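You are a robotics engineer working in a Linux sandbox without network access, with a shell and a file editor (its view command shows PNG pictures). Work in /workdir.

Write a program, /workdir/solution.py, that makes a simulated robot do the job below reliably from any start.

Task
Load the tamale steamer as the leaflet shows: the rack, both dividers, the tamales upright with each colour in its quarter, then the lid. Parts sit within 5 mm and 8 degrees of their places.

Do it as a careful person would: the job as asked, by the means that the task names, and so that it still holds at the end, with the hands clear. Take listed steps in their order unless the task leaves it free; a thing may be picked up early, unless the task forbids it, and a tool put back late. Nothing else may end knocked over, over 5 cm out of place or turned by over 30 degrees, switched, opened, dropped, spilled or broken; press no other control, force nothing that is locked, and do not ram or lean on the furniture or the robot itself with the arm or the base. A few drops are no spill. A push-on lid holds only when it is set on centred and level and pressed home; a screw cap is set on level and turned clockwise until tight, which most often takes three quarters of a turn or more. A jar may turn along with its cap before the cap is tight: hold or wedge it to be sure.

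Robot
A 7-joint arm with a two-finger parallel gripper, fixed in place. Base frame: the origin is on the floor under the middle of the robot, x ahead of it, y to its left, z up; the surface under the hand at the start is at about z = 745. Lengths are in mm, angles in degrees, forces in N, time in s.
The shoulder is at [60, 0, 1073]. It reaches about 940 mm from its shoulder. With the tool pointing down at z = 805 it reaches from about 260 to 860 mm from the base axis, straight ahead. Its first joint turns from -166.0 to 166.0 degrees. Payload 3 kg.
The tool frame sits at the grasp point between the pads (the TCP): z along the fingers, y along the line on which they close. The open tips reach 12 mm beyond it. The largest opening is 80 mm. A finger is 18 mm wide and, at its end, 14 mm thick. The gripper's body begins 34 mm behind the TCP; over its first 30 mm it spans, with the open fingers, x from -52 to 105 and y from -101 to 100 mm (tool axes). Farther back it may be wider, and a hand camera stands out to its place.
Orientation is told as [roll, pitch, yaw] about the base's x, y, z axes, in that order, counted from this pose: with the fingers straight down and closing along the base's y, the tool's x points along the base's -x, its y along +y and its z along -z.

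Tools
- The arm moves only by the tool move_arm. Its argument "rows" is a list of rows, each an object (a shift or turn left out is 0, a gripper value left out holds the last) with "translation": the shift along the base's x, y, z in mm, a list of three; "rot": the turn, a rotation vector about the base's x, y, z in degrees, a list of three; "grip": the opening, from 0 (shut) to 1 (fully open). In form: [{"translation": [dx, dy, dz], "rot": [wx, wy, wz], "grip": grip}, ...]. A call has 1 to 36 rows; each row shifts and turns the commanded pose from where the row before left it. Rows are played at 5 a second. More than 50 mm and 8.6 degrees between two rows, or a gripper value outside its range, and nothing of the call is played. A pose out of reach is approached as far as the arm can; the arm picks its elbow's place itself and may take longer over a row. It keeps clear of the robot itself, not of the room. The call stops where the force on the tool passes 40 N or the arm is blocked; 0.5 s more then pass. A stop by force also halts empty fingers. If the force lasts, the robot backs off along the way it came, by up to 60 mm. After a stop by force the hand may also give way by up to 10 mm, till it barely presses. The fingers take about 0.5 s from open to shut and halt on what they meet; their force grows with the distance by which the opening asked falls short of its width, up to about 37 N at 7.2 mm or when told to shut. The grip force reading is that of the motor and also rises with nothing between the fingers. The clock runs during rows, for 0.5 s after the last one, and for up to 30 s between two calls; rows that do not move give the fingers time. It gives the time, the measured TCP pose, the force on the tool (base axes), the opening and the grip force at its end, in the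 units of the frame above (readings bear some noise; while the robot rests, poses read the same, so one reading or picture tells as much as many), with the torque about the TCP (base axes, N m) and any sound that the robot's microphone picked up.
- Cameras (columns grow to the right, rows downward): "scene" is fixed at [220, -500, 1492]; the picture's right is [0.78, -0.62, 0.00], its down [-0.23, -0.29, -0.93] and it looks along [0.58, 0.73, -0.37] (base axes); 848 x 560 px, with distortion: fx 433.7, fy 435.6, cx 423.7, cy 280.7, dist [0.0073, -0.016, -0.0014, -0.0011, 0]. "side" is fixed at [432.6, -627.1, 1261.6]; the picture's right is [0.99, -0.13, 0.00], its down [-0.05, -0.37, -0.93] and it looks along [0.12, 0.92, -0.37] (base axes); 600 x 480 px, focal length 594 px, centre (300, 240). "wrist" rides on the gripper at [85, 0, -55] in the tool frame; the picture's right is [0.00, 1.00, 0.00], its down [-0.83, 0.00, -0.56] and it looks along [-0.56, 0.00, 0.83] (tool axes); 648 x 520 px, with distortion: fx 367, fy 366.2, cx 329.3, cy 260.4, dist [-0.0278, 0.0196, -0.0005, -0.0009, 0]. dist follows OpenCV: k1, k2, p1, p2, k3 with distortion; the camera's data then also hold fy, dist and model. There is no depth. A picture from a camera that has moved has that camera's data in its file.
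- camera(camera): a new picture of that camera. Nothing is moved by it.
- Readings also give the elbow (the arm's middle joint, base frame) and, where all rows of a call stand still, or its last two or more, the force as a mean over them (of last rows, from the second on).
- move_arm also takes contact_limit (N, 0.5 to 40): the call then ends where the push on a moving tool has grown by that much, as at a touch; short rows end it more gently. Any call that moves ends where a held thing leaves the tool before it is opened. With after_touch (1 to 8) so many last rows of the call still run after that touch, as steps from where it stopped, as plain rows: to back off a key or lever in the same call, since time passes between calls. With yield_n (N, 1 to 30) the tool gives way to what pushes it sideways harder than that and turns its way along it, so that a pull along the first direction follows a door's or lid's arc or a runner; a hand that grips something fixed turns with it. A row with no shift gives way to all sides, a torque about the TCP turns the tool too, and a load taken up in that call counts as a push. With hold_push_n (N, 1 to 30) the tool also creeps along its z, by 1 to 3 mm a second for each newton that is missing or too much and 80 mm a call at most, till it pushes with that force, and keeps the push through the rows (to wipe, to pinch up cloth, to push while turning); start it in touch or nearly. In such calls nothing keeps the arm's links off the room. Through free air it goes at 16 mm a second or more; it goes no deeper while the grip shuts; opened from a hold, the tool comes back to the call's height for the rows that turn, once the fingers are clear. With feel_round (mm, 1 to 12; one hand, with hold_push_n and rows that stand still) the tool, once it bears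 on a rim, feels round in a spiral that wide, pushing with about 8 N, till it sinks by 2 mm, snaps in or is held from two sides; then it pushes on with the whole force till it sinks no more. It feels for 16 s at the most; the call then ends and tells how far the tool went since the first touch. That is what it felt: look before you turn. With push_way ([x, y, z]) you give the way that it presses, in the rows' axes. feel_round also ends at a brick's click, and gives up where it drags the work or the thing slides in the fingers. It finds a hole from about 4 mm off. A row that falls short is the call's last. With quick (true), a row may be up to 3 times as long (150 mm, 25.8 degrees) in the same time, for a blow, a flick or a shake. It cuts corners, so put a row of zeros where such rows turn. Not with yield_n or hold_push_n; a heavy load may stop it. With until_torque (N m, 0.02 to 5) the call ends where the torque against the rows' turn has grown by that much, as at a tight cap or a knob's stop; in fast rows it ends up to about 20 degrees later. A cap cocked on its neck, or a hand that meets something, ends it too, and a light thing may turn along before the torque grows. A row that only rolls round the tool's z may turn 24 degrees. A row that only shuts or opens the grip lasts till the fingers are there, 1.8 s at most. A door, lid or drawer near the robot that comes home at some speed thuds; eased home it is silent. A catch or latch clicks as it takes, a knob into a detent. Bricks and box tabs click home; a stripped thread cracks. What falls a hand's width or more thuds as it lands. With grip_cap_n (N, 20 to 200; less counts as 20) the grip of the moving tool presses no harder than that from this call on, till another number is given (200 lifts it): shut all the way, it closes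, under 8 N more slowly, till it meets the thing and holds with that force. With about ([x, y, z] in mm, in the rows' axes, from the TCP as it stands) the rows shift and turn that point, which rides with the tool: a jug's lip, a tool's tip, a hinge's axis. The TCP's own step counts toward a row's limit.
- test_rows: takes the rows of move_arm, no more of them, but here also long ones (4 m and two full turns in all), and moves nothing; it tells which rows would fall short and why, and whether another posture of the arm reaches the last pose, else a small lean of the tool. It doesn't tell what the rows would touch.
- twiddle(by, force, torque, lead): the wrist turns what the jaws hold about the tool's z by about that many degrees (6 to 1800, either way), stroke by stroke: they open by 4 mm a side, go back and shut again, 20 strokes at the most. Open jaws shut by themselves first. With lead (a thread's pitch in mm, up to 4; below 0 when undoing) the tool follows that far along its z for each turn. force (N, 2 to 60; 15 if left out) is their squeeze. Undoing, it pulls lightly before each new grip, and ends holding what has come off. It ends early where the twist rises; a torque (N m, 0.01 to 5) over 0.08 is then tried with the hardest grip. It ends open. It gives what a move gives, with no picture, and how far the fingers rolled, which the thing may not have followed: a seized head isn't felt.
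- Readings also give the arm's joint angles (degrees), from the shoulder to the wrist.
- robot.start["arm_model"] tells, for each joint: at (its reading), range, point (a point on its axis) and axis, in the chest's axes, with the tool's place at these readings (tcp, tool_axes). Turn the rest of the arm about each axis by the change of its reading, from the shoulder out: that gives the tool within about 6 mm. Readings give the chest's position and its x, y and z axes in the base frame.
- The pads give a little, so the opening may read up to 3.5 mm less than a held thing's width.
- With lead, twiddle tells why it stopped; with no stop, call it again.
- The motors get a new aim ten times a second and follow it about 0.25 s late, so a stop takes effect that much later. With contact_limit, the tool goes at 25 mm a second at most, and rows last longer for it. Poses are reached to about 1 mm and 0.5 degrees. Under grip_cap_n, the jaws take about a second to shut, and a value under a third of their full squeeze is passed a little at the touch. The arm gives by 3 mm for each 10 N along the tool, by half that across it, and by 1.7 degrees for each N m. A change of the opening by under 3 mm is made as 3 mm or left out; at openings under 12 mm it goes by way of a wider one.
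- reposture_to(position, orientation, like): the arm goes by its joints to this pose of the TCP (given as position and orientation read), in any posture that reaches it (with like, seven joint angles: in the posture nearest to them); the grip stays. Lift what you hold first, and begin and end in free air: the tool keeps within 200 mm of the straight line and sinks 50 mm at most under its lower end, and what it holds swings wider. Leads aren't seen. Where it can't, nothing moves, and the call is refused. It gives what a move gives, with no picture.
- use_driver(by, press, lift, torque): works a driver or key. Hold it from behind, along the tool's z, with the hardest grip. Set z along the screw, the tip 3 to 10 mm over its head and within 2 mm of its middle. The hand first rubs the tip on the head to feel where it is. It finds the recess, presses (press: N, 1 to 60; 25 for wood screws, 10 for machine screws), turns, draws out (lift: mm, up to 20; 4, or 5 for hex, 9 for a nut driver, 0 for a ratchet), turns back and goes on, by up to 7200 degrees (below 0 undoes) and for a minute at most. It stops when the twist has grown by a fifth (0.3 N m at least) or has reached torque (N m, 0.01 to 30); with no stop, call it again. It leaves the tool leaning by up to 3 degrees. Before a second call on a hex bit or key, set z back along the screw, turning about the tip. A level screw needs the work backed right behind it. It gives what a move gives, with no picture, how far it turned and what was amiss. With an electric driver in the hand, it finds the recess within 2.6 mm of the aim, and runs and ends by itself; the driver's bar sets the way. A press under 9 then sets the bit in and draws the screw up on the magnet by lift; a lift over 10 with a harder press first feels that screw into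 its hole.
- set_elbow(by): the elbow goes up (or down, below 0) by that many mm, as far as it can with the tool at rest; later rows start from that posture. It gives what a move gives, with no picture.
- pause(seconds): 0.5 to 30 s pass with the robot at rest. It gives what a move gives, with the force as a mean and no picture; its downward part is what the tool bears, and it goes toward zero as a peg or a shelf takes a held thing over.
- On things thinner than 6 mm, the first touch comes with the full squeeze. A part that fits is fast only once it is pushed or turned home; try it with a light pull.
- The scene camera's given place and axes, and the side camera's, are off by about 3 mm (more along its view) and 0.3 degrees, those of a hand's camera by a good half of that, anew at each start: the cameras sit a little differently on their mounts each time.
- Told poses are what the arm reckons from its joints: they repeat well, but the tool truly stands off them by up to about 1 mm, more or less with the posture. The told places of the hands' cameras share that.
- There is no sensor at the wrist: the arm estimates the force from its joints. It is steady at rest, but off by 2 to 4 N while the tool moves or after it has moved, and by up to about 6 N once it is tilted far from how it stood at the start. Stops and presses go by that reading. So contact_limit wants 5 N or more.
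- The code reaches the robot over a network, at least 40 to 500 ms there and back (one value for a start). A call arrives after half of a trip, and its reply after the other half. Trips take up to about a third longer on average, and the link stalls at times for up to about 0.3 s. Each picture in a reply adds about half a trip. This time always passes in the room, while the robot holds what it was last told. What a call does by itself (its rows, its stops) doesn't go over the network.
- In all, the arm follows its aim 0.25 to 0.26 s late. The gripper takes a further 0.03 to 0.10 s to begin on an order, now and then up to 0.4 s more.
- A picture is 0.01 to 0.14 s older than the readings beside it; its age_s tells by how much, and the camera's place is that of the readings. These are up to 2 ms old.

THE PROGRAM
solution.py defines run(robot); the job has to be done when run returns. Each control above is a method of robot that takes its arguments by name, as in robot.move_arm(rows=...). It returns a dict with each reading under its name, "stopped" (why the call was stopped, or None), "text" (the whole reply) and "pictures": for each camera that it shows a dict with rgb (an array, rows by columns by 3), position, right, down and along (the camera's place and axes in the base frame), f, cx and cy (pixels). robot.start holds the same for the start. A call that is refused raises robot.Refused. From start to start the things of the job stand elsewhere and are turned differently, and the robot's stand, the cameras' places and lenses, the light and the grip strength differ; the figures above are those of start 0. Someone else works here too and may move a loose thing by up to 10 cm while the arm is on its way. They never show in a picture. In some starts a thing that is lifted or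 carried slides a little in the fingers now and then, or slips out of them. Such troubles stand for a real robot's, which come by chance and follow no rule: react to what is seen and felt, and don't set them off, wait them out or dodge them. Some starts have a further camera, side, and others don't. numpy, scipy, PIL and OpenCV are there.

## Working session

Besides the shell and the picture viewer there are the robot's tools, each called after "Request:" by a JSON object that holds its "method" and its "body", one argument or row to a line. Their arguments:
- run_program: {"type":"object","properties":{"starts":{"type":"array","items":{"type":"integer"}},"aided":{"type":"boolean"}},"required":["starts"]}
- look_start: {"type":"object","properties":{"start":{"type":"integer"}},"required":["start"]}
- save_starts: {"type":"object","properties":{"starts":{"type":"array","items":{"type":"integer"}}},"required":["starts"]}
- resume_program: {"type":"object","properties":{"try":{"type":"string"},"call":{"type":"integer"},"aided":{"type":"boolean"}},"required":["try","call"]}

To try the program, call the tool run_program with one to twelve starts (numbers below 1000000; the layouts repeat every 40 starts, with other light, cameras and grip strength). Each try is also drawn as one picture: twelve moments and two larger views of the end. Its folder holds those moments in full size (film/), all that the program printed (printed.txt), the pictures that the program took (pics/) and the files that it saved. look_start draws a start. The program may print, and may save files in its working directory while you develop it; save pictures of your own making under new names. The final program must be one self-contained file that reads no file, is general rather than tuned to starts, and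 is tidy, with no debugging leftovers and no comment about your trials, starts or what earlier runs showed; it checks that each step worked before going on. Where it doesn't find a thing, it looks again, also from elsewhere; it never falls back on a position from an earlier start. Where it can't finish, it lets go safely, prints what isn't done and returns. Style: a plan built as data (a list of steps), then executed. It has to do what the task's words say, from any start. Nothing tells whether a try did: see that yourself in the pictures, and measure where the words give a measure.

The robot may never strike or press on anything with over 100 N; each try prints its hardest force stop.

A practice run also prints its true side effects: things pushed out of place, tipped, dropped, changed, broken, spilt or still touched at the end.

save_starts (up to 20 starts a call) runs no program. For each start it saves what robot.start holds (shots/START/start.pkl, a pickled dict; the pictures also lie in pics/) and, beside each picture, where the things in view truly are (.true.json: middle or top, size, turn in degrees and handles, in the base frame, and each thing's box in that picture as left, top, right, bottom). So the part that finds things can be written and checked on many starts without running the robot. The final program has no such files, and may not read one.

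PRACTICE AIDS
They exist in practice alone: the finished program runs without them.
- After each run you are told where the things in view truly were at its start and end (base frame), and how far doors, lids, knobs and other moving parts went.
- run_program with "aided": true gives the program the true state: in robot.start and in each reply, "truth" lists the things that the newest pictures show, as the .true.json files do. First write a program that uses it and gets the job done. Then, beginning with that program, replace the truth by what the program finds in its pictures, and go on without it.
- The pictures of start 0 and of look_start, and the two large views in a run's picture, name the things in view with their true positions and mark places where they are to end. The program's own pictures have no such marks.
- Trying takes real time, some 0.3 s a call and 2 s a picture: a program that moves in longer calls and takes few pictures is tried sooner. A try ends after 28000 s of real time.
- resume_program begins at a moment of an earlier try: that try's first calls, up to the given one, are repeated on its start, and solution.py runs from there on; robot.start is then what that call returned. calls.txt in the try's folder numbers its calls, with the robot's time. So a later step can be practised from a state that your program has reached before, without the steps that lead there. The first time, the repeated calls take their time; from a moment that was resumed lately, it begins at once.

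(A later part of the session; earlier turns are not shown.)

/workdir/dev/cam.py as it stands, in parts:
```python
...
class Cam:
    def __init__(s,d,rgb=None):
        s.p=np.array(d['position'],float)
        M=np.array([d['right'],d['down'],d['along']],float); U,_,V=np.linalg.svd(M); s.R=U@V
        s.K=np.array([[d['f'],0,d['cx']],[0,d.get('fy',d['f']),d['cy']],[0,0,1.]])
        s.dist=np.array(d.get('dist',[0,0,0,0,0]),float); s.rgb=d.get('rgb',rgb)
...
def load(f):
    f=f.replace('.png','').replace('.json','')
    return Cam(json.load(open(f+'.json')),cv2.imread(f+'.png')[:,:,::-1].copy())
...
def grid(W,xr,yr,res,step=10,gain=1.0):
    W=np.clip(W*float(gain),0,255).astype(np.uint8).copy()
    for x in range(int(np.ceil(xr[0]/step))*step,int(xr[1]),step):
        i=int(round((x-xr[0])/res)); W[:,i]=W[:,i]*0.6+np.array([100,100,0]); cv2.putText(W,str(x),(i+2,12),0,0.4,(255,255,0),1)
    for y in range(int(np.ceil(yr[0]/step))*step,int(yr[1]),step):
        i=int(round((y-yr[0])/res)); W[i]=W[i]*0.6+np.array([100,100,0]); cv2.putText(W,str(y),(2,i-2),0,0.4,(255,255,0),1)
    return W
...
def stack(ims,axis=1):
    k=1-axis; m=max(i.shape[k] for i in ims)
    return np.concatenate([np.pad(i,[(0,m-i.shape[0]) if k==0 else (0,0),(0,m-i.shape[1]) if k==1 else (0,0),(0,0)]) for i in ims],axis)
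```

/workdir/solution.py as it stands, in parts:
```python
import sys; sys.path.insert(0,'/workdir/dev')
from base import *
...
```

View /tmp/a.png

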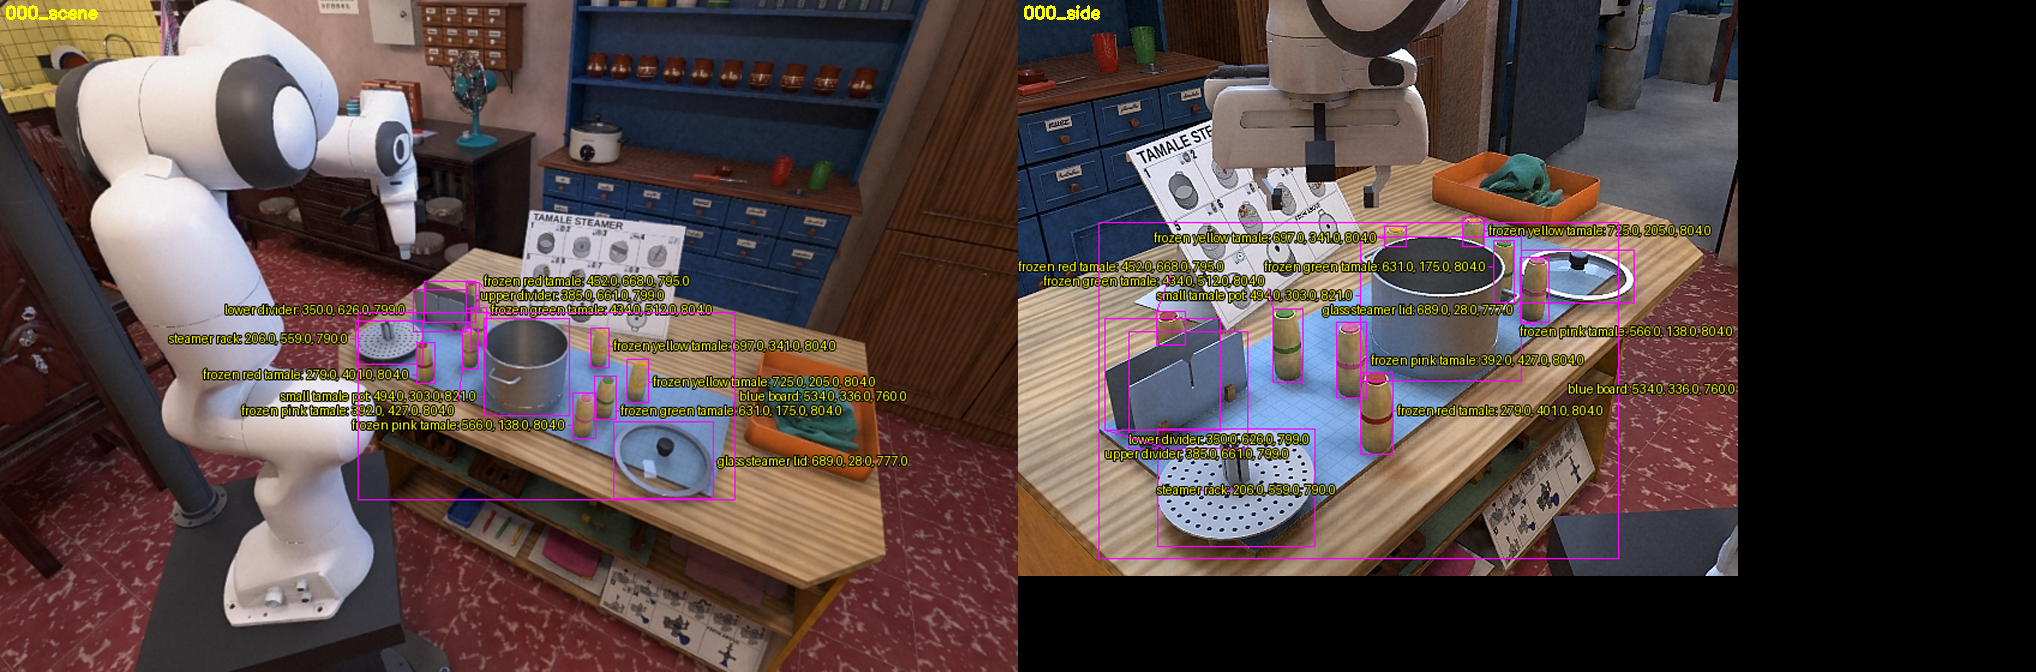

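```bash
mkdir -p /workdir/dev/src && cd /workdir/dev/src && cat > 10_geometry.py <<'E'
import itertools
from dataclasses import dataclass, field

import cv2
import numpy as np
from scipy.optimize import least_squares
from scipy.spatial import cKDTree
from scipy.spatial.transform import Rotation

# ---------------------------------------------------------------- geometry
# Lengths are in mm, angles in degrees. A part's own frame lies in the middle of its foot, z up.

UP = np.array([0.0, 0.0, 1.0])


def unit(vector):
    return vector / (np.linalg.norm(vector, axis=-1, keepdims=True) + 1e-12)


def turn(vector):
    """Rotation matrix of a rotation vector."""
    return Rotation.from_rotvec(vector, degrees=True).as_matrix()


def turn_of(matrix):
    """Rotation vector of a rotation matrix."""
    return Rotation.from_matrix(matrix).as_rotvec(degrees=True)


def about_z(angle):
    return turn([0.0, 0.0, angle])


def direction(angle):
    return about_z(angle)[:, 0]


def heading(vector):
    return np.degrees(np.arctan2(vector[1], vector[0]))


def wrap(angle, period=360.0):
    return (angle + period / 2) % period - period / 2


def apart(a, b):
    """Level distance between points."""
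    return np.linalg.norm((np.asarray(a) - b)[..., :2], axis=-1)


def swing(a, b):
    """The shortest rotation that takes the direction a to b."""
    axis = np.cross(a, b)
    return turn(unit(axis) * np.degrees(np.arctan2(np.linalg.norm(axis), a @ b)))


class Pose:
    """A place p and axes R; `a @ b` chains two poses and `a(points)` maps points."""

    def __init__(self, p=(0, 0, 0), R=np.eye(3)):
        self.p, self.R = np.array(p, float), np.array(R, float)

    def __matmul__(self, other):
        return Pose(self(other.p), self.R @ other.R)

    def __call__(self, points):
        return np.asarray(points, float) @ self.R.T + self.p

    @property
    def inverse(self):
        return Pose(-self.p @ self.R, self.R.T)

    @property
    def axis(self):
        return self.R[:, 2]

    @property
    def yaw(self):
        return heading(swing(self.axis, UP) @ self.R[:, 0])

    @property
    def tilt(self):
        return np.degrees(np.arccos(np.clip(self.axis[2], -1, 1)))

    def shifted(self, shift):
        return Pose(self.p + shift, self.R)

    def nudged(self, change):
        """Shifted by the first three numbers and turned by the last three, in the outer axes."""
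        return Pose(self.p + change[:3], turn(change[3:]) @ self.R)


E
cat > 20_vision.py <<'E'
# ---------------------------------------------------------------- pictures

# Bounds on log(red / green) and log(blue / green).
HUES = {
    "green": ((-1.5, -0.12), (-2.0, -0.28)),
    "red": ((0.55, 2.5), (-0.55, 0.11)),
    "pink": ((0.38, 1.6), (0.11, 1.0)),
    "yellow": ((0.05, 0.55), (-3.0, -0.70)),
    "husk": ((0.04, 0.38), (-0.68, -0.16)),
    "blue": ((-0.55, -0.12), (0.10, 0.50)),
    "grey": ((-0.12, 0.14), (-0.14, 0.16)),
}


def blurred(image, sigma):
    return cv2.GaussianBlur(image, (0, 0), sigma) if sigma else image


class View:
    """A picture, its camera, and the feature maps that shapes are matched against."""

    def __init__(self, picture, hidden=(), mount=Pose()):
        self.rgb = np.asarray(picture["rgb"], np.float32)
        left, _, right = np.linalg.svd(np.array([picture[k] for k in ("right", "down", "along")], float).T)
        self.told = Pose(picture["position"], left @ right)
        self.camera = self.told @ mount
        self.focal = np.array([picture["f"], picture.get("fy", picture["f"])], float)
        self.centre = np.array([picture["cx"], picture["cy"]], float)
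        self.lens = np.array(picture.get("dist", np.zeros(5)), float)
        self.maps = {}
        self.open = np.ones(self.rgb.shape[:2], np.float32)
        for corners in hidden:
            cv2.fillConvexPoly(self.open, cv2.convexHull(self.project(corners).astype(np.int32)), 0)
        self.open = cv2.erode(self.open, np.ones((7, 7)), borderValue=0)

    def project(self, points, camera=None):
        camera = camera or self.camera
        local = (points - camera.p) @ camera.R
        depth = np.maximum(local[..., 2], 1.0)
        x, y = (np.clip(local[..., i] / depth, -2, 2) for i in (0, 1))
        k1, k2, p1, p2, _ = self.lens
        r2 = np.minimum(x * x + y * y, 1.6)
        gain = 1 + r2 * (k1 + r2 * k2) + 2 * (p1 * y + p2 * x)
        return np.stack([x * gain + p2 * r2, y * gain + p1 * r2], -1) * self.focal + self.centre

    def on_level(self, pixels, height):
        """Where the rays through the pixels meet a level plane."""
        flat = ((np.reshape(pixels, (-1, 1, 2)) - self.centre) / self.focal).astype(float)
        flat = cv2.undistortPoints(flat, np.eye(3), self.lens)[:, 0]
        rays = np.c_[flat, np.ones(len(flat))] @ self.camera.R.T
        return self.camera.p + rays * (height - self.camera.p[2]) / np.minimum(rays[:, 2:], -1e-3)

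    def map(self, name, blur=0):
        """A feature map; its last channel tells where the picture is free of the fingers."""
        if (name, blur) not in self.maps:
            if blur:
                layers = blurred(self.map(name)[..., :-1], blur) * (np.hypot(1, blur) if name == "edges" else 1)
            else:
                layers = self._edges() if name == "edges" else self._dark() if name == "dark" else self._hue(name)
            self.maps[name, blur] = (np.dstack([layers, self.open]) * self.open[..., None]).astype(np.float32)
        return self.maps[name, blur]

    def sample(self, name, blur, pixels):
        pixels = pixels.astype(np.float32)
        return cv2.remap(self.map(name, blur), pixels[..., 0], pixels[..., 1], cv2.INTER_LINEAR)

    def _edges(self):
        """Crests of the colour gradient, each as a vector at twice the gradient's angle."""
        image = blurred(np.log(self.rgb + 20), 0.7)
        gx, gy = (cv2.Sobel(image, cv2.CV_32F, dx, 1 - dx, scale=1 / 8) for dx in (1, 0))
        doubled = np.dstack([(gx * gx - gy * gy).sum(2), (2 * gx * gy).sum(2)])
        strength = np.linalg.norm(doubled, axis=2) ** 0.5
        around = blurred(strength, 1.5)
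        crest = 2.5 * np.maximum(strength - around, 0) / (around + 0.02)
        return unit(doubled) * np.minimum(crest, 1.5)[..., None]

    def _dark(self):
        grey = blurred(self.rgb.mean(2), 0.7)
        return np.clip(3.0 - 4.0 * grey / np.median(grey), 0, 1)

    def _hue(self, name):
        image = np.log(blurred(self.rgb, 0.6) + 4)
        inside = 1.0
        for channel, (low, high) in zip((0, 2), HUES[name]):
            ratio = image[..., channel] - image[..., 1]
            inside = inside * np.clip(np.minimum(ratio - low, high - ratio) / 0.08 + 0.5, 0, 1)
        return inside

    def blobs(self, name, smallest, largest):
        """The middles of the patches of a hue."""
        _, _, stats, middles = cv2.connectedComponentsWithStats((self.map(name)[..., 0] > 0.5).astype(np.uint8))
        return middles[(stats[:, 4] >= smallest) & (stats[:, 4] <= largest)]


# ---------------------------------------------------------------- matching shapes to pictures
# A shape is a function of the eye's place in the part's frame. It lists what should be seen from
# there: Lines (edge points with their directions) and Patches (points on a feature map).

@dataclass
class Lines:
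    points: np.ndarray
    along: np.ndarray
    weight: float = 1.0


@dataclass
class Patch:
    name: str
    points: np.ndarray
    weight: float = 1.0


def circle(radius, height, count, middle=0.0, span=360.0):
    angles = np.radians(middle + span * ((np.arange(count) + 0.5) / count - 0.5))
    return np.c_[radius * np.cos(angles), radius * np.sin(angles), np.full(count, float(height))]


def arc(*arguments, **keywords):
    points = circle(*arguments, **keywords)
    return Lines(points, unit(np.cross(UP, points)))


def polyline(corners, step):
    corners = np.array(corners, float)
    points, along = [], []
    for a, b in zip(corners, corners[1:]):
        count = max(1, round(np.linalg.norm(b - a) / step))
        points += [a + (b - a) * (i + 0.5) / count for i in range(count)]
        along += [unit(b - a)] * count
    return Lines(np.array(points), np.array(along))


def flanks(profile, eye, step):
    """The two outlines of a turned body, given as (height, radius) pairs."""
    lines = []
    for side in (1, -1):
        corners = []
        for height, radius in profile:
            away = np.degrees(np.arccos(min(0.95, radius / (np.hypot(*eye[:2]) + 1e-6))))
            corners.append(radius * direction(heading(eye) + side * away) + height * UP)
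        lines.append(polyline(corners, step))
    return lines


def responses(view, features, places, axes, blur):
    """For each feature and pose: how well each of its points agrees (0 to 1), and if it is in sight."""
    for feature in features:
        points = feature.points @ axes.transpose(0, 2, 1) + places[:, None]
        pixels = view.project(points)
        if isinstance(feature, Lines):
            dx, dy = np.moveaxis(unit(view.project(points + feature.along @ axes.transpose(0, 2, 1)) - pixels), 2, 0)
            value = view.sample("edges", blur, pixels)
            yield feature, np.maximum(value[..., 0] * (dy * dy - dx * dx) - value[..., 1] * 2 * dx * dy, 0), value[..., 2]
        else:
            value = view.sample(feature.name, blur, pixels)
            yield feature, value[..., 0], value[..., 1]


def evidence(shape, views, guess, places, axes, blur):
    """How strongly the pictures speak for each of many poses near a guess."""
    total = np.zeros(len(places))
    for view in views:
        for feature, agrees, seen in responses(view, shape(guess.inverse(view.camera.p)), places, axes, blur):
            total += feature.weight * (agrees - 0.2 * seen * (feature.weight > 0)).sum(1)
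    return total


def agreement(shape, views, pose, kind=None):
    """The mean agreement of a shape's lines (or of its patches of one kind) at a pose."""
    found = expected = count = 0.0
    for view in views:
        features = [f for f in shape(pose.inverse(view.camera.p)) if getattr(f, "name", None) == kind and f.weight > 0]
        for _, agrees, seen in responses(view, features, pose.p[None], pose.R[None], 0.7):
            found, expected, count = found + agrees.sum(), expected + seen.sum(), count + seen.size
    return found / max(expected, 0.4 * count / len(views), 1.0)


def fit(shape, views, guess, spread, blurs=(4, 2, 0.7), frame=np.eye(3)):
    """Refines a pose, coarse to fine. spread: how far it may be off, as shifts and turns in `frame`."""
    random = np.random.default_rng(0)
    spread = np.array(spread, float)
    best, scatter = np.zeros(6), np.eye(6)

    def changes(trials):
        return (trials[:, :3] * spread[:3]) @ frame.T, (trials[:, 3:] * spread[3:]) @ frame.T

    for blur in blurs:
        current = guess.nudged(np.concatenate(changes(best[None]), 1)[0])
        for _ in range(6):
            trials = best + random.standard_normal((160, 6)) @ np.linalg.cholesky(scatter).T
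            trials[0] = best
            shifts, turns = changes(trials)
            score = evidence(shape, views, current, guess.p + shifts, turn(turns) @ guess.R, blur)
            elite = trials[np.argsort(0.25 * (trials ** 2) @ (spread > 0) - score)[:16]]
            scatter = 0.25 * scatter + 0.75 * (elite - best).T @ (elite - best) / len(elite) + 1e-6 * np.eye(6)
            best = elite[:8].mean(0)
        scatter = scatter * 4 + 0.003 * np.eye(6)
    return guess.nudged(np.concatenate(changes(best[None]), 1)[0])


def search(shape, views, guess, reach, step, yaws=(0,), blur=4, keep=1, spacing=30):
    """The best level poses on a grid round a guess; reach is along the guess's own x and y."""
    x, y = np.meshgrid(*(np.arange(-r, r + 1e-6, step) for r in reach))
    places = guess(np.c_[x.ravel(), y.ravel(), np.zeros(x.size)])
    scores = np.zeros((len(yaws), len(places)))
    for row, yaw in zip(scores, yaws):
        turned = Pose(guess.p, about_z(yaw) @ guess.R)
        for start in range(0, len(places), 4000):
            row[start:start + 4000] = evidence(shape, views, turned, places[start:start + 4000], turned.R[None], blur)
    found = []
    for _ in range(keep):
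        i, j = np.unravel_index(scores.argmax(), scores.shape)
        found.append(Pose(places[j], about_z(yaws[i]) @ guess.R))
        scores[:, apart(places, places[j]) < spacing] = -np.inf
    return found


E
cat > ../build.py <<'E'
import glob
src=''.join(open(f).read() for f in sorted(glob.glob('/workdir/dev/src/*.py')))
open('/workdir/dev/main.py','w').write(src)
E
cat > ../dbg.py <<'E'
import sys,json,glob,pickle,numpy as np,cv2
sys.path.insert(0,'/workdir/dev')
exec(open('/workdir/dev/build.py').read())
from main import *
from cam import stack,grid
def pic(f):
    f=f.replace('.png','').replace('.json','')
    d=json.load(open(f+'.json')); d['rgb']=cv2.imread(f+'.png')[:,:,::-1].copy(); return d
def save(f,rgb): cv2.imwrite(f,np.ascontiguousarray(np.clip(rgb,0,255).astype(np.uint8)[:,:,::-1]))
def warp(v,o,ex,ey,xr,yr,res):
    X,Y=np.meshgrid(np.arange(*xr,res),np.arange(*yr,res))
    uv=v.project(np.array(o)+X[...,None]*np.array(ex)+Y[...,None]*np.array(ey)).astype(np.float32)
    return cv2.remap(v.rgb,uv[...,0],uv[...,1],cv2.INTER_CUBIC)
def draw(v,items,sc=2,crop=False,gain=1.0):
    im=cv2.resize(np.clip(v.rgb*gain,0,255).astype(np.uint8),None,fx=sc,fy=sc,interpolation=cv2.INTER_CUBIC); U=[]
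    for shape,pose in items:
        for f in shape(pose.inverse(v.camera.p)):
            uv=(v.project(pose(f.points))+.5)*sc-.5; U.append(uv)
            c=(0,255,0) if isinstance(f,Lines) else (255,0,255) if f.weight>0 else (0,255,255)
            for u in uv: cv2.circle(im,(int(round(u[0]*8)),int(round(u[1]*8))),8,c,-1,cv2.LINE_AA,3)
    if crop and U:
        U=np.concatenate(U); a=np.maximum(U.min(0)-25,0).astype(int); b=(U.max(0)+25).astype(int); im=im[a[1]:b[1],a[0]:b[0]]
    return im
def mosaic(ims,n): return stack([stack(ims[i:i+n]) for i in range(0,len(ims),n)],0)
def dataset(run):
    L=json.load(open(run+'/log.json')); F=[f for f in sorted(glob.glob(run+'/pics/*.png')) if '/000_' not in f]
    assert len(L)==len(F),(len(L),len(F))
    for l,f in zip(L,F): l['file']=f
    return L
E
cd /workdir && cat > /tmp/t.py <<'E'
import sys; sys.path.insert(0,'/workdir/dev')
from dbg import *
import time
v=View(pic('runs/010_start3/pics/004_wrist')); v2=View(pic('runs/010_start10/pics/032_wrist'))
ims=[]
for v in (v,v2):
    t=time.time(); e=v.map('edges'); print(time.time()-t)
    ims.append(np.dstack([np.linalg.norm(e[...,:2],axis=2)*220]*3))
    m=sum(v.map(n)[...,:1]*np.array(c) for n,c in dict(green=(0,255,0),red=(255,0,0),pink=(255,100,255),yellow=(255,255,0),husk=(110,90,50),blue=(0,50,160),grey=(150,150,150)).items())
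    ims.append(m); ims.append(np.dstack([v.map('dark')[...,0]*255]*3))
save('/tmp/a.png',mosaic(ims,3))
E
python3 /tmp/t.py
```

```text
0.05311894416809082
0.06550264358520508
```

View /tmp/a.png

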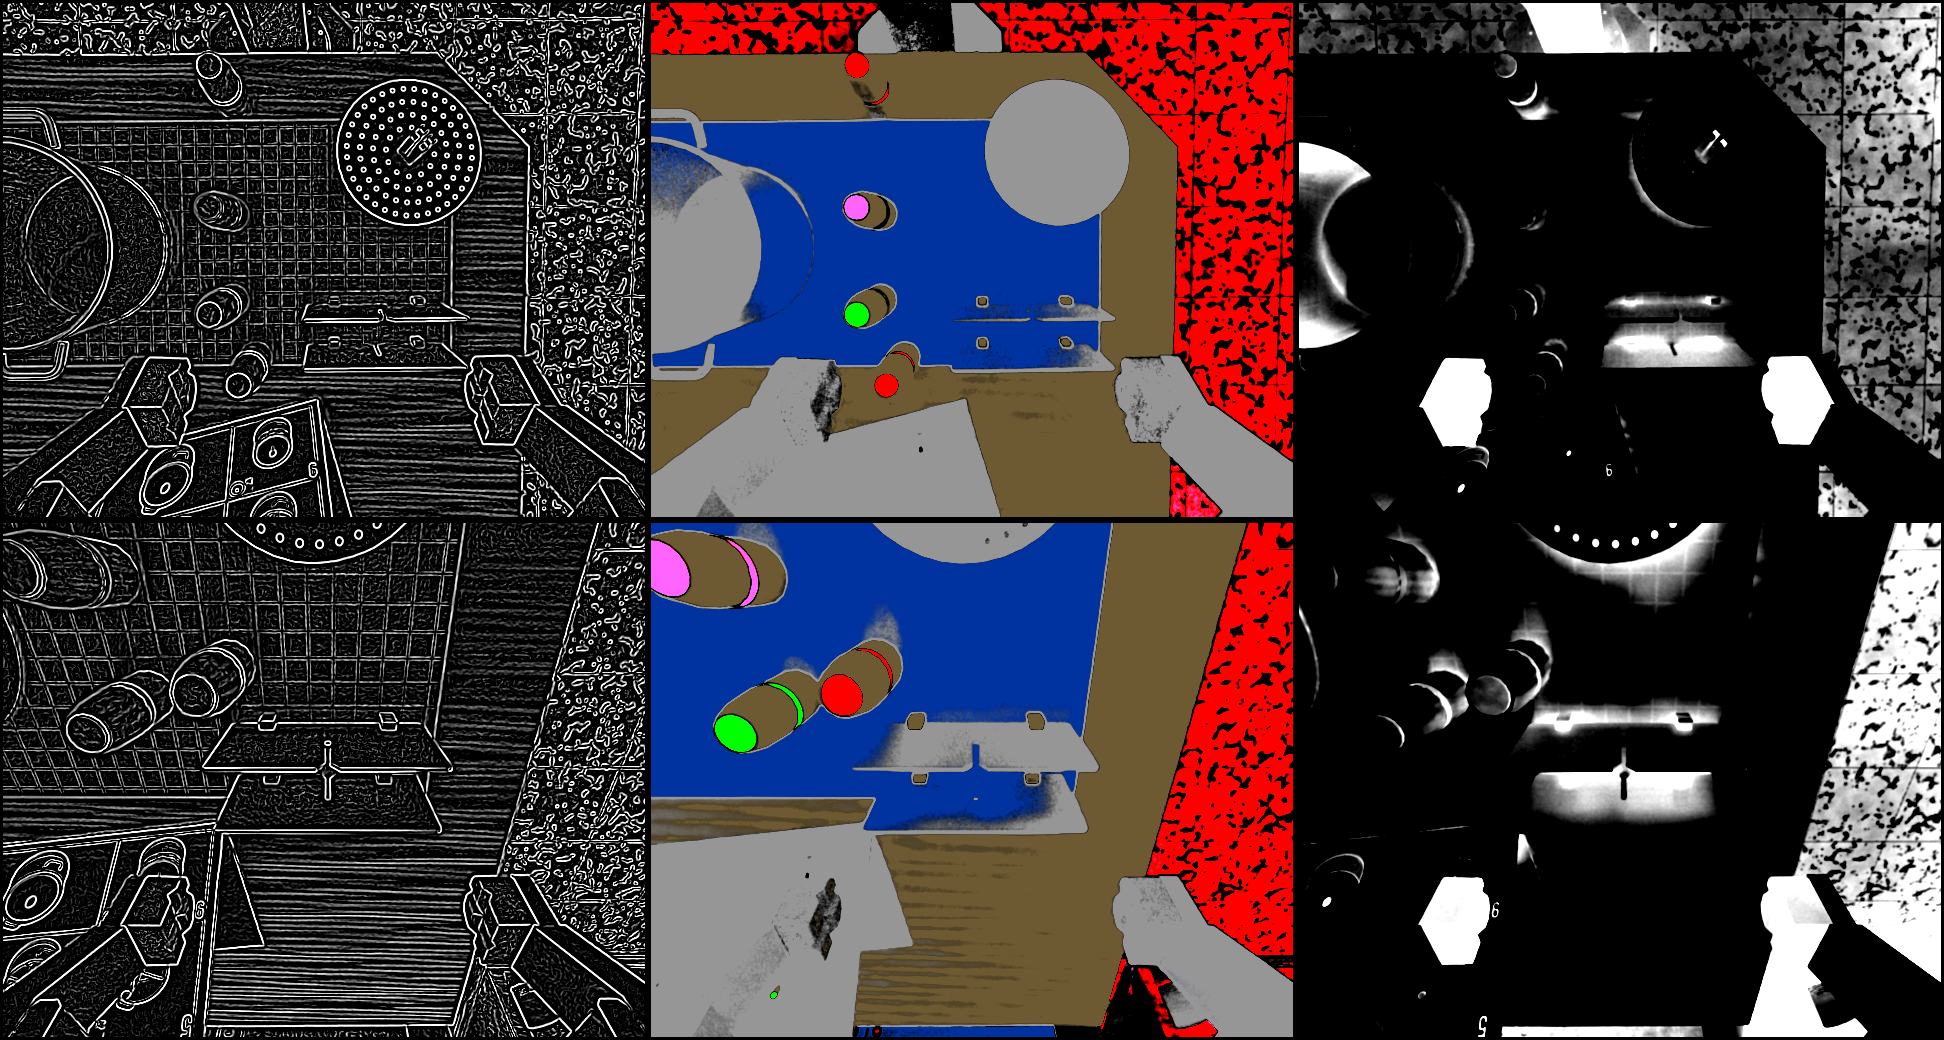

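```bash
cd /workdir && sed -i 's/(around + 0.02)/(around + 0.03)/' dev/src/20_vision.py && cat > dev/src/30_parts.py <<'E'
# ---------------------------------------------------------------- the parts

BOARD_HALF, BOARD_THICK = (430.0, 150.0), 9.0
POT_INSIDE, POT_OUTSIDE, POT_HEIGHT, POT_FLOOR = 87.7, 91.3, 135.0, 4.0
RACK_RADIUS, RACK_DECK, RACK_HEIGHT, POST_WIDTH = 84.5, 24.5, 72.0, 22.0
DIVIDER_HALF, DIVIDER_HEIGHT = 83.0, 90.0
TAMALE_HEIGHT = 100.0
TAMALE_PROFILE = ((0, 15.0), (12, 16.8), (28, 17.8), (46, 18.0), (54, 18.0), (75, 17.5), (98, 14.0))
LID_RADIUS, LID_HEIGHT, KNOB_RADIUS = 94.0, 47.0, 15.5
LEAFLET_HALF, LEAFLET_DEPTH, LEAFLET_HEIGHT = 210.0, 153.0, 265.0
HOLES = np.concatenate([circle(radius, RACK_DECK, count, 45 + 180 / count)
                        for radius, count in ((28.55, 12), (43.7, 20), (58.87, 28), (73.95, 36))])


def lattice(xs, ys, zs):
    return np.array(list(itertools.product(xs, ys, zs)), float)


def board_shape(eye):
    a, b = BOARD_HALF
    inside = lattice(np.linspace(15 - a, a - 15, 24), np.linspace(15 - b, b - 15, 8), [0])
    around = polyline([(-a - 20, -b - 20, 0), (a + 20, -b - 20, 0), (a + 20, b + 20, 0),
                       (-a - 20, b + 20, 0), (-a - 20, -b - 20, 0)], 35).points
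    return [Patch("blue", inside), Patch("blue", around, -1)]


def board_outline(eye):
    a, b = BOARD_HALF
    return board_shape(eye) + [polyline([(-a, -b, 0), (a, -b, 0), (a, b, 0), (-a, b, 0), (-a, -b, 0)], 15)]


def rim_shape(eye):
    return [arc(POT_OUTSIDE, POT_HEIGHT - 1.5, 72), arc(POT_INSIDE, POT_HEIGHT - 1.5, 72)]


def pot_shape(eye):
    """The handles lie on the pot's y axis."""
    features = rim_shape(eye)
    for side, grown in itertools.product((1, -1), (3.5, -3.5)):
        x, y, z = 29 + grown, side * (123 + grown), 111
        features += [polyline([(-20, y, z), (20, y, z)], 5)]
        features += [polyline([(s * x, side * 98, z), (s * x, side * 114, z)], 4) for s in (1, -1)]
    return features


def rack_shape(eye):
    return [arc(RACK_RADIUS, RACK_DECK, 72), Patch("grey", circle(78, RACK_DECK, 24)),
            Patch("grey", circle(45, RACK_DECK, 12)), Patch("grey", circle(95, RACK_DECK, 24), -0.5)]


def divider_shape(eye):
    """The plate lies in its x-z plane."""
    a, top = DIVIDER_HALF, DIVIDER_HEIGHT
    return [polyline([(s * 10, y, top), (s * a, y, top)], 6) for s in (1, -1) for y in (1, -1)] + [
        polyline([(s * a, 0, 5), (s * a, 0, top)], 5) for s in (1, -1)]


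def lid_shape(eye):
    return [arc(LID_RADIUS, 4, 60), arc(85, 5, 60), arc(KNOB_RADIUS, LID_HEIGHT, 20),
            Patch("dark", circle(9, LID_HEIGHT, 10))]


def leaflet_shape(eye):
    """The page leans back from its lower edge, which is the x axis."""
    a, back = LEAFLET_HALF, np.array([0, LEAFLET_DEPTH, LEAFLET_HEIGHT])
    left, right = np.array([-a, 0, 0]), np.array([a, 0, 0])
    page = np.array([x * right + t * back for x in np.linspace(-0.95, 0.95, 10) for t in (0.04, 0.3, 0.6, 0.9)])
    return [polyline([left + back, left, right, right + back, left + back], 12), Patch("grey", page),
            Patch("grey", lattice(np.linspace(-a, a, 20), [-14], [0]), -1)]


def tamale_shape(colour):
    def shape(eye):
        facing = heading(eye)
        features = flanks(TAMALE_PROFILE, eye, 7)
        features += [arc(19, height, 10, facing, 130) for height in (46, 54)]
        features += [Patch(colour, circle(19, 50, 10, facing, 120))]
        features += [Patch("husk", circle(18, height, 4, facing, 90), 0.5) for height in (15, 35, 68, 88)]
        features += [arc(15, 0, 8, facing, 140)]
        if eye[2] > TAMALE_HEIGHT + 0.15 * np.hypot(*eye[:2]):
            features += cap_shape(colour)(eye)
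        else:
            features += [arc(14, 98, 8, facing, 140)]
        return features
    return shape


def cap_shape(colour):
    def shape(eye):
        return [arc(12, TAMALE_HEIGHT - 0.5, 24), Patch(colour, circle(9, TAMALE_HEIGHT, 12)),
                Patch(colour, circle(16, TAMALE_HEIGHT - 2, 12), -1)]
    return shape


E
cat > dev/src/40_hand.py <<'E'
# ---------------------------------------------------------------- the hand

def finger_boxes(gap):
    """Corners of the two fingers in the tool frame, each as a pad and a flaring shank."""
    boxes = []
    for side in (1, -1):
        pad = lattice((-9.5, 9.5), (gap / 2 - 1, gap / 2 + 15), (-8, 12))
        shank = np.r_[pad[pad[:, 2] < 0], lattice((-11, 11), (gap / 2 + 6, gap / 2 + 27), (-21, -34))]
        boxes += [box * (1, side, 1) for box in (pad, shank)]
    return boxes


E
cat >> dev/dbg.py <<'E'
_cz=np.array([-0.563,0,0.8264]); CAMT=Pose([85,0,-55],np.c_[[0,1,0],np.cross(_cz,[0,1,0]),_cz])
def wview(f,gap=80,mount=Pose()):
    p=pic(f)
    if 'wrist' not in f: return View(p)
    v=View(p); tool=v.told@CAMT.inverse
    v=View(p,[tool(b) for b in finger_boxes(gap)],mount); v.tool=tool; return v
def tpose(t):
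    return Pose(np.array(t['centre'])-UP*t['size'][2]/2,about_z(t['yaw']))
def tget(L,n):
    return [t for t in L if n in t['name']]
E
cat > /tmp/t.py <<'E'
import sys; sys.path.insert(0,'/workdir/dev')
from dbg import *
import time
ims=[]
for s in (3,20,22,10):
    D=dataset(f'runs/010_start{s}')
    d=[l for l in D if l['tag']=='pot'][0]; v=wview(d['file']); T=tpose(tget(d['truth'],'pot')[0])
    t=time.time(); P=fit(pot_shape,[v],T.nudged([4,-3,0,0,0,3]),[6,6,3,0,0,5]); print(s,(P.p-T.p).round(1),round(P.yaw-T.yaw,1),agreement(pot_shape,[v],P),time.time()-t)
    if s in(3,20): ims.append(draw(v,[(pot_shape,P)],2,True,1.3))
    V=[wview(l['file']) for l in D if l['tag'] in('pot','survey')]
    P=fit(pot_shape,V,T.nudged([4,-3,0,0,0,3]),[6,6,3,0,0,5]); print(s,(P.p-T.p).round(1),round(P.yaw-T.yaw,1),agreement(pot_shape,V,P),time.time()-t)
    if s==20: ims.append(draw(V[0],[(pot_shape,P)],2,False,1.3)[:700,:500]*V[0].open.max().astype(np.uint8))
save('/tmp/a.png',mosaic(ims,3))
E
python3 /tmp/t.py
```

```text
3 [-0.9  1.1  2.7] 1.9 0.6043801050765693 0.4022829532623291
3 [-1.   0.9  2.9] -0.0 0.44655572293475193 1.9259345531463623
20 [1.6 0.1 3.2] -1.9 0.627486379238712 0.3308753967285156
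20 [ 0.  -1.3 -1.7] -1.0 0.45280737150847933 1.7098674774169922
22 [ 2.1 -0.6  5.5] -0.2 0.5982893287857578 0.318331241607666
22 [ 1.9 -0.5  5.3] -0.3 0.48053384177490227 1.65635347366333
10 [-2.3 -2.2  3.6] 0.1 0.6615193377844647 0.31978559494018555
10 [-4.3 -0.8 -1.5] 1.3 0.5027270523343877 1.6363909244537354
```

View /tmp/a.png

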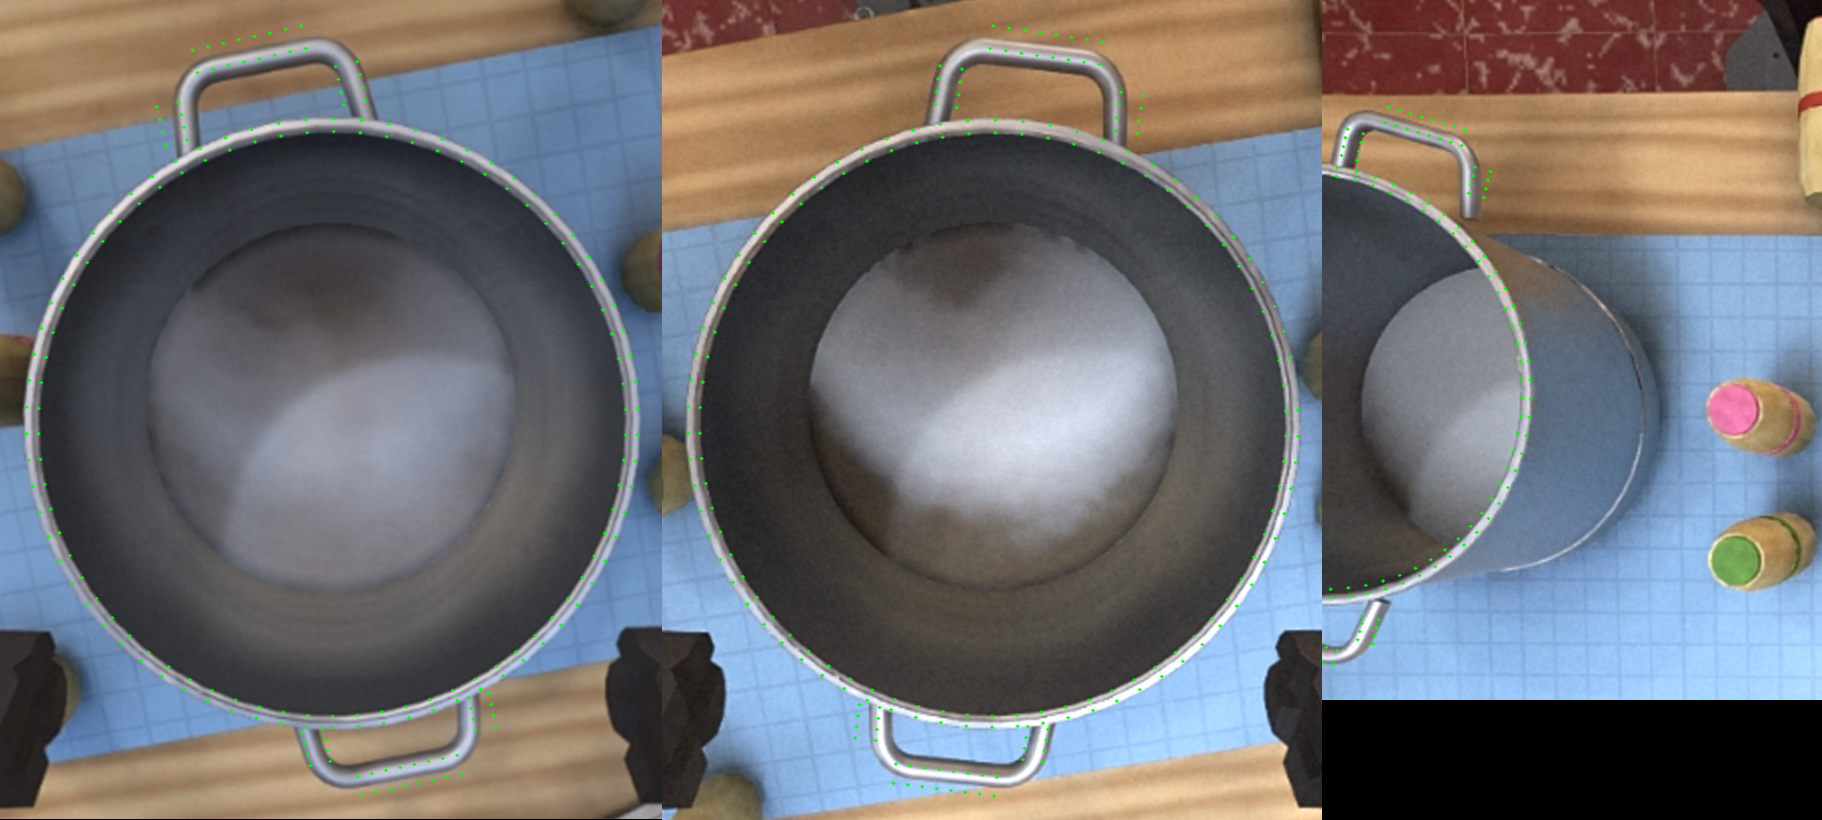

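```bash
cd /workdir && cat > dev/src/35_find.py <<'E'
# ---------------------------------------------------------------- finding the parts

def dark_spots(view, near, radius):
    """Pixels of the small round dark spots that could have this radius at that place."""
    sigma = max(1.0, 0.7 * radius * view.focal[0] / np.linalg.norm(near - view.camera.p))
    grey = blurred(np.log(view.rgb.mean(2) + 20), sigma)
    xx, yy, xy = (cv2.Sobel(grey, cv2.CV_32F, a, b, scale=sigma ** 2 / 4) for a, b in ((2, 0), (0, 2), (1, 1)))
    depth = blurred((xx + yy) / 2 - np.hypot((xx - yy) / 2, xy), 0.4 * sigma)
    y, x = np.nonzero((depth == cv2.dilate(depth, np.ones((5, 5)))) & (depth > 0.012) & (view.open > 0))

    def offset(before, after):
        return 0.5 * (before - after) / (before + after - 2 * depth[y, x] - 1e-9)

    return np.c_[x + offset(depth[y, x - 1], depth[y, x + 1]), y + offset(depth[y - 1, x], depth[y + 1, x])]


def hole_pairs(view, rack, spots, tolerance):
    """The rack's holes that have a spot within `tolerance` mm, and these spots."""
    scale = view.focal[0] / np.linalg.norm(rack(HOLES) - view.camera.p, axis=1)
    distance, index = cKDTree(np.r_[spots, [[-1e4, -1e4]]]).query(view.project(rack(HOLES)))
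    near = distance < tolerance * scale
    return HOLES[near], spots[index[near]]


def fit_rack(view, guess, reach=6.0):
    """The rack's pose from its holes, or None."""
    spots = dark_spots(view, guess(RACK_DECK * UP), 2.3)
    if len(spots) < 25:
        return None
    steps = np.arange(-reach, reach + 0.1, 2.0)
    shifts, tree, starts = lattice(steps, steps, [0]), cKDTree(spots), []
    pixel = view.focal[0] / np.linalg.norm(guess.p - view.camera.p)
    for yaw in np.arange(-45, 45, 1.5):
        turned = guess @ Pose(R=about_z(yaw))
        distance = tree.query(view.project(turned(HOLES) + shifts[:, None]))[0]
        score = np.exp(-(distance / (2.5 * pixel)) ** 2).sum(1)
        starts.append((score.max(), turned.shifted(shifts[score.argmax()])))
    best, most = None, 35
    for _, rack in sorted(starts, key=lambda start: -start[0])[:6]:
        for tolerance in (4, 3, 2, 1.2):
            holes, pixels = hole_pairs(view, rack, spots, tolerance)
            if len(holes) > 10:
                rack = rack.nudged(least_squares(
                    lambda x: (view.project(rack.nudged(x)(holes)) - pixels).ravel(),
                    np.zeros(6), loss="soft_l1", f_scale=0.5, max_nfev=12).x)
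        count = len(hole_pairs(view, rack, spots, 0.8)[0])
        if count > most:
            best, most = rack, count
    return best


def calibrate(views, racks):
    """How the hand camera sits on its mount, from views of the resting rack and its pose in each.

    Returns the camera's correction, and the largest disagreement left between the views in mm."""
    corners = circle(60, RACK_DECK, 4)
    seen = [view.camera.inverse @ rack for view, rack in zip(views, racks)]

    def misfits(x):
        mount, common = Pose().nudged(x[:6]), racks[0].nudged(x[6:])(corners)
        return np.array([(view.told @ mount @ rack)(corners) - common for view, rack in zip(views, seen)])

    x = least_squares(lambda x: np.r_[misfits(x).ravel() / 0.6, x[:3] / 1.8, x[3:6] / 0.18], np.zeros(12)).x
    return Pose().nudged(x[:6]), np.abs(misfits(x)).max()


E
cat > /tmp/t.py <<'E'
import sys; sys.path.insert(0,'/workdir/dev')
from dbg import *
import time
np.set_printoptions(precision=2,suppress=True)
ims=[];M={}
for s in (3,20,22,10):
    D=dataset(f'runs/010_start{s}')
    R=[l for l in D if l['tag']=='rack']; V=[wview(l['file']) for l in R]; tt=tget(R[0]['truth'],'rack')[0]; T=tpose(tt)
    t=time.time()
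    g=search(rack_shape,V[:1],Pose(T.p+[30,20,0]),(100,100),6)[0]; g=fit(rack_shape,V[:1],g,[5,5,4,0,0,0]); print(s,'coarse',g.p-T.p,agreement(rack_shape,V[:1],g),time.time()-t)
    racks=[]
    for v in V:
        r=fit_rack(v,g); g=r; racks.append(r)
        sp=dark_spots(v,r.p,2.3); h,px=hole_pairs(v,r,sp,0.8)
        print('  ',r(36*UP)-tt['centre'],round(wrap(r.yaw-tt['yaw'],90),1),round(r.tilt,1),tt['tilt'],len(h),np.std(v.project(r(h))-px).round(2),time.time()-t)
    m,res=calibrate(V,racks); print('  mount',m.p,turn_of(m.R),res); M[s]=(m.p,m.R)
    for v,r in zip(V,racks): print('  ',(v.told@m@v.camera.inverse@r)(36*UP)-tt['centre'])
pickle.dump(M,open('dev/mounts.pkl','wb'))
E
python3 /tmp/t.py
```

```text
3 coarse [ 3.8   0.14 -2.84] 1.1402792239144484 0.306337833404541
   [ 0.87  0.38 -2.9 ] 0.7 5.3 5 96 0.06 0.6908469200134277
   [ 1.02  1.48 -2.92] 0.6 5.3 5 93 0.11 1.070608377456665
   [-0.29  1.53 -2.96] 0.6 5.1 5 90 0.08 1.4329581260681152
  mount [-0.02  0.56 -2.12] [-0.06  0.1   0.04] 0.21780024009615317
   [ 0.47  1.29 -0.75]
   [ 0.37  1.59 -0.7 ]
   [ 0.36  1.41 -0.74]
20 coarse [ 4.05  1.7  -2.9 ] 1.0567233118900508 0.24927353858947754
   [ 2.44  0.15 -2.6 ] -0.4 3.9 4 96 0.06 0.6297993659973145
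   [ 2.57  0.88 -2.35] -0.4 3.8 4 90 0.14 0.9997355937957764
   [ 1.78  1.11 -2.59] -0.5 4.3 4 90 0.08 1.3610877990722656
  mount [ 0.2   0.08 -1.23] [-0.11  0.03  0.01] 0.30206927348126555
   [ 2.19  0.86 -1.34]
   [ 2.2   1.03 -1.01]
   [ 2.15  0.97 -1.26]
22 coarse [ 3.88 -1.66 -3.37] 0.7643811428484601 0.23125958442687988
   [ 1.87 -0.12 -0.09] 0.5 5.2 5 94 0.05 0.4720628261566162
   [ 1.63 -0.78  0.86] 0.6 5.3 5 92 0.13 0.7359137535095215
   [-1.5  -2.47  0.86] 0.4 5.2 5 91 0.12 1.060124158859253
  mount [-0.59 -1.41 -0.49] [ 0.08  0.15 -0.09] 0.4865926072417892
   [ 0.78 -1.84  0.46]
   [-0.   -1.38  0.27]
   [ 0.12 -1.87  0.27]
10 coarse [-0.3   1.65 -3.79] 1.1144026791141324 0.1777496337890625
   [-1.72 -1.01 -3.24] 0.1 5.1 5 96 0.06 0.4211423397064209
   [-1.71  0.24 -3.48] 0.0 5.0 5 92 0.11 0.7128496170043945
   [-1.66  0.39 -3.1 ] 0.0 5.3 5 90 0.08 0.936908483505249
  mount [-0.17  0.61 -1.36] [-0.09  0.07  0.01] 0.2697585810004739
   [-1.55  0.06 -1.84]
   [-1.69  0.39 -1.8 ]
   [-1.67  0.24 -1.42]
```

```bash
cd /workdir && cat >> dev/dbg.py <<'E'
np.set_printoptions(precision=2,suppress=True,linewidth=200)
def mount(s):
    M=pickle.load(open('/workdir/dev/mounts.pkl','rb')); return Pose(*M[s])
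E
cat > /tmp/t.py <<'E'
import sys; sys.path.insert(0,'/workdir/dev')
from dbg import *
ims=[]
for s in (3,20,22):
    D=dataset(f'runs/010_start{s}'); m=mount(s)
    d=[l for l in D if l['tag']=='pot'][0]; v=wview(d['file'],80,m); T=tpose(tget(d['truth'],'pot')[0])
    def sh(eye): return [arc(87.0,133.5,72),arc(91.3,133.5,72)]
    P=fit(sh,[v],T,[2,2,0,0,0,0]); print(s,P.p-T.p)
    # radial profile
    rs=np.arange(82,97,0.5); pr=[np.mean(v.sample('edges',0,v.project(P(circle(r,133.5,180)))[None])[0,:,:2]**2)**.5*1.41 for r in rs]
    print(' '.join(f'{r}:{p:.1f}' for r,p in zip(rs,pr)))
    if s!=22:
      for vv in [v]+[wview(l['file'],80,m) for l in D if l['tag']=='survey'][::2]:
        W=warp(vv,P(105*UP),P.R[:,0],P.R[:,1],(-50,50),(-140,-70),0.16); ims.append(grid(W,(-50,50),(-140,-70),0.16,10,1.3))
save('/tmp/a.png',mosaic(ims,3))
E
python3 /tmp/t.py
```

```text
3 [-0.16  4.76  0.  ]
82.0:0.2 82.5:0.1 83.0:0.1 83.5:0.2 84.0:0.1 84.5:0.1 85.0:0.1 85.5:0.1 86.0:0.2 86.5:0.5 87.0:0.7 87.5:0.6 88.0:0.5 88.5:0.5 89.0:0.4 89.5:0.5 90.0:0.4 90.5:0.4 91.0:0.6 91.5:0.7 92.0:0.6 92.5:0.4 93.0:0.3 93.5:0.3 94.0:0.4 94.5:0.3 95.0:0.3 95.5:0.3 96.0:0.5 96.5:0.5
20 [-0.06 -0.39  0.  ]
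82.0:0.3 82.5:0.2 83.0:0.2 83.5:0.2 84.0:0.2 84.5:0.2 85.0:0.2 85.5:0.2 86.0:0.2 86.5:0.4 87.0:0.6 87.5:0.5 88.0:0.4 88.5:0.4 89.0:0.4 89.5:0.5 90.0:0.5 90.5:0.5 91.0:0.7 91.5:0.8 92.0:0.6 92.5:0.4 93.0:0.4 93.5:0.3 94.0:0.4 94.5:0.4 95.0:0.3 95.5:0.4 96.0:0.4 96.5:0.3
22 [1.58 1.95 0.  ]
82.0:0.1 82.5:0.1 83.0:0.1 83.5:0.1 84.0:0.1 84.5:0.1 85.0:0.1 85.5:0.1 86.0:0.2 86.5:0.5 87.0:0.7 87.5:0.6 88.0:0.5 88.5:0.4 89.0:0.4 89.5:0.5 90.0:0.4 90.5:0.5 91.0:0.5 91.5:0.7 92.0:0.5 92.5:0.5 93.0:0.4 93.5:0.2 94.0:0.2 94.5:0.3 95.0:0.4 95.5:0.4 96.0:0.4 96.5:0.4
```

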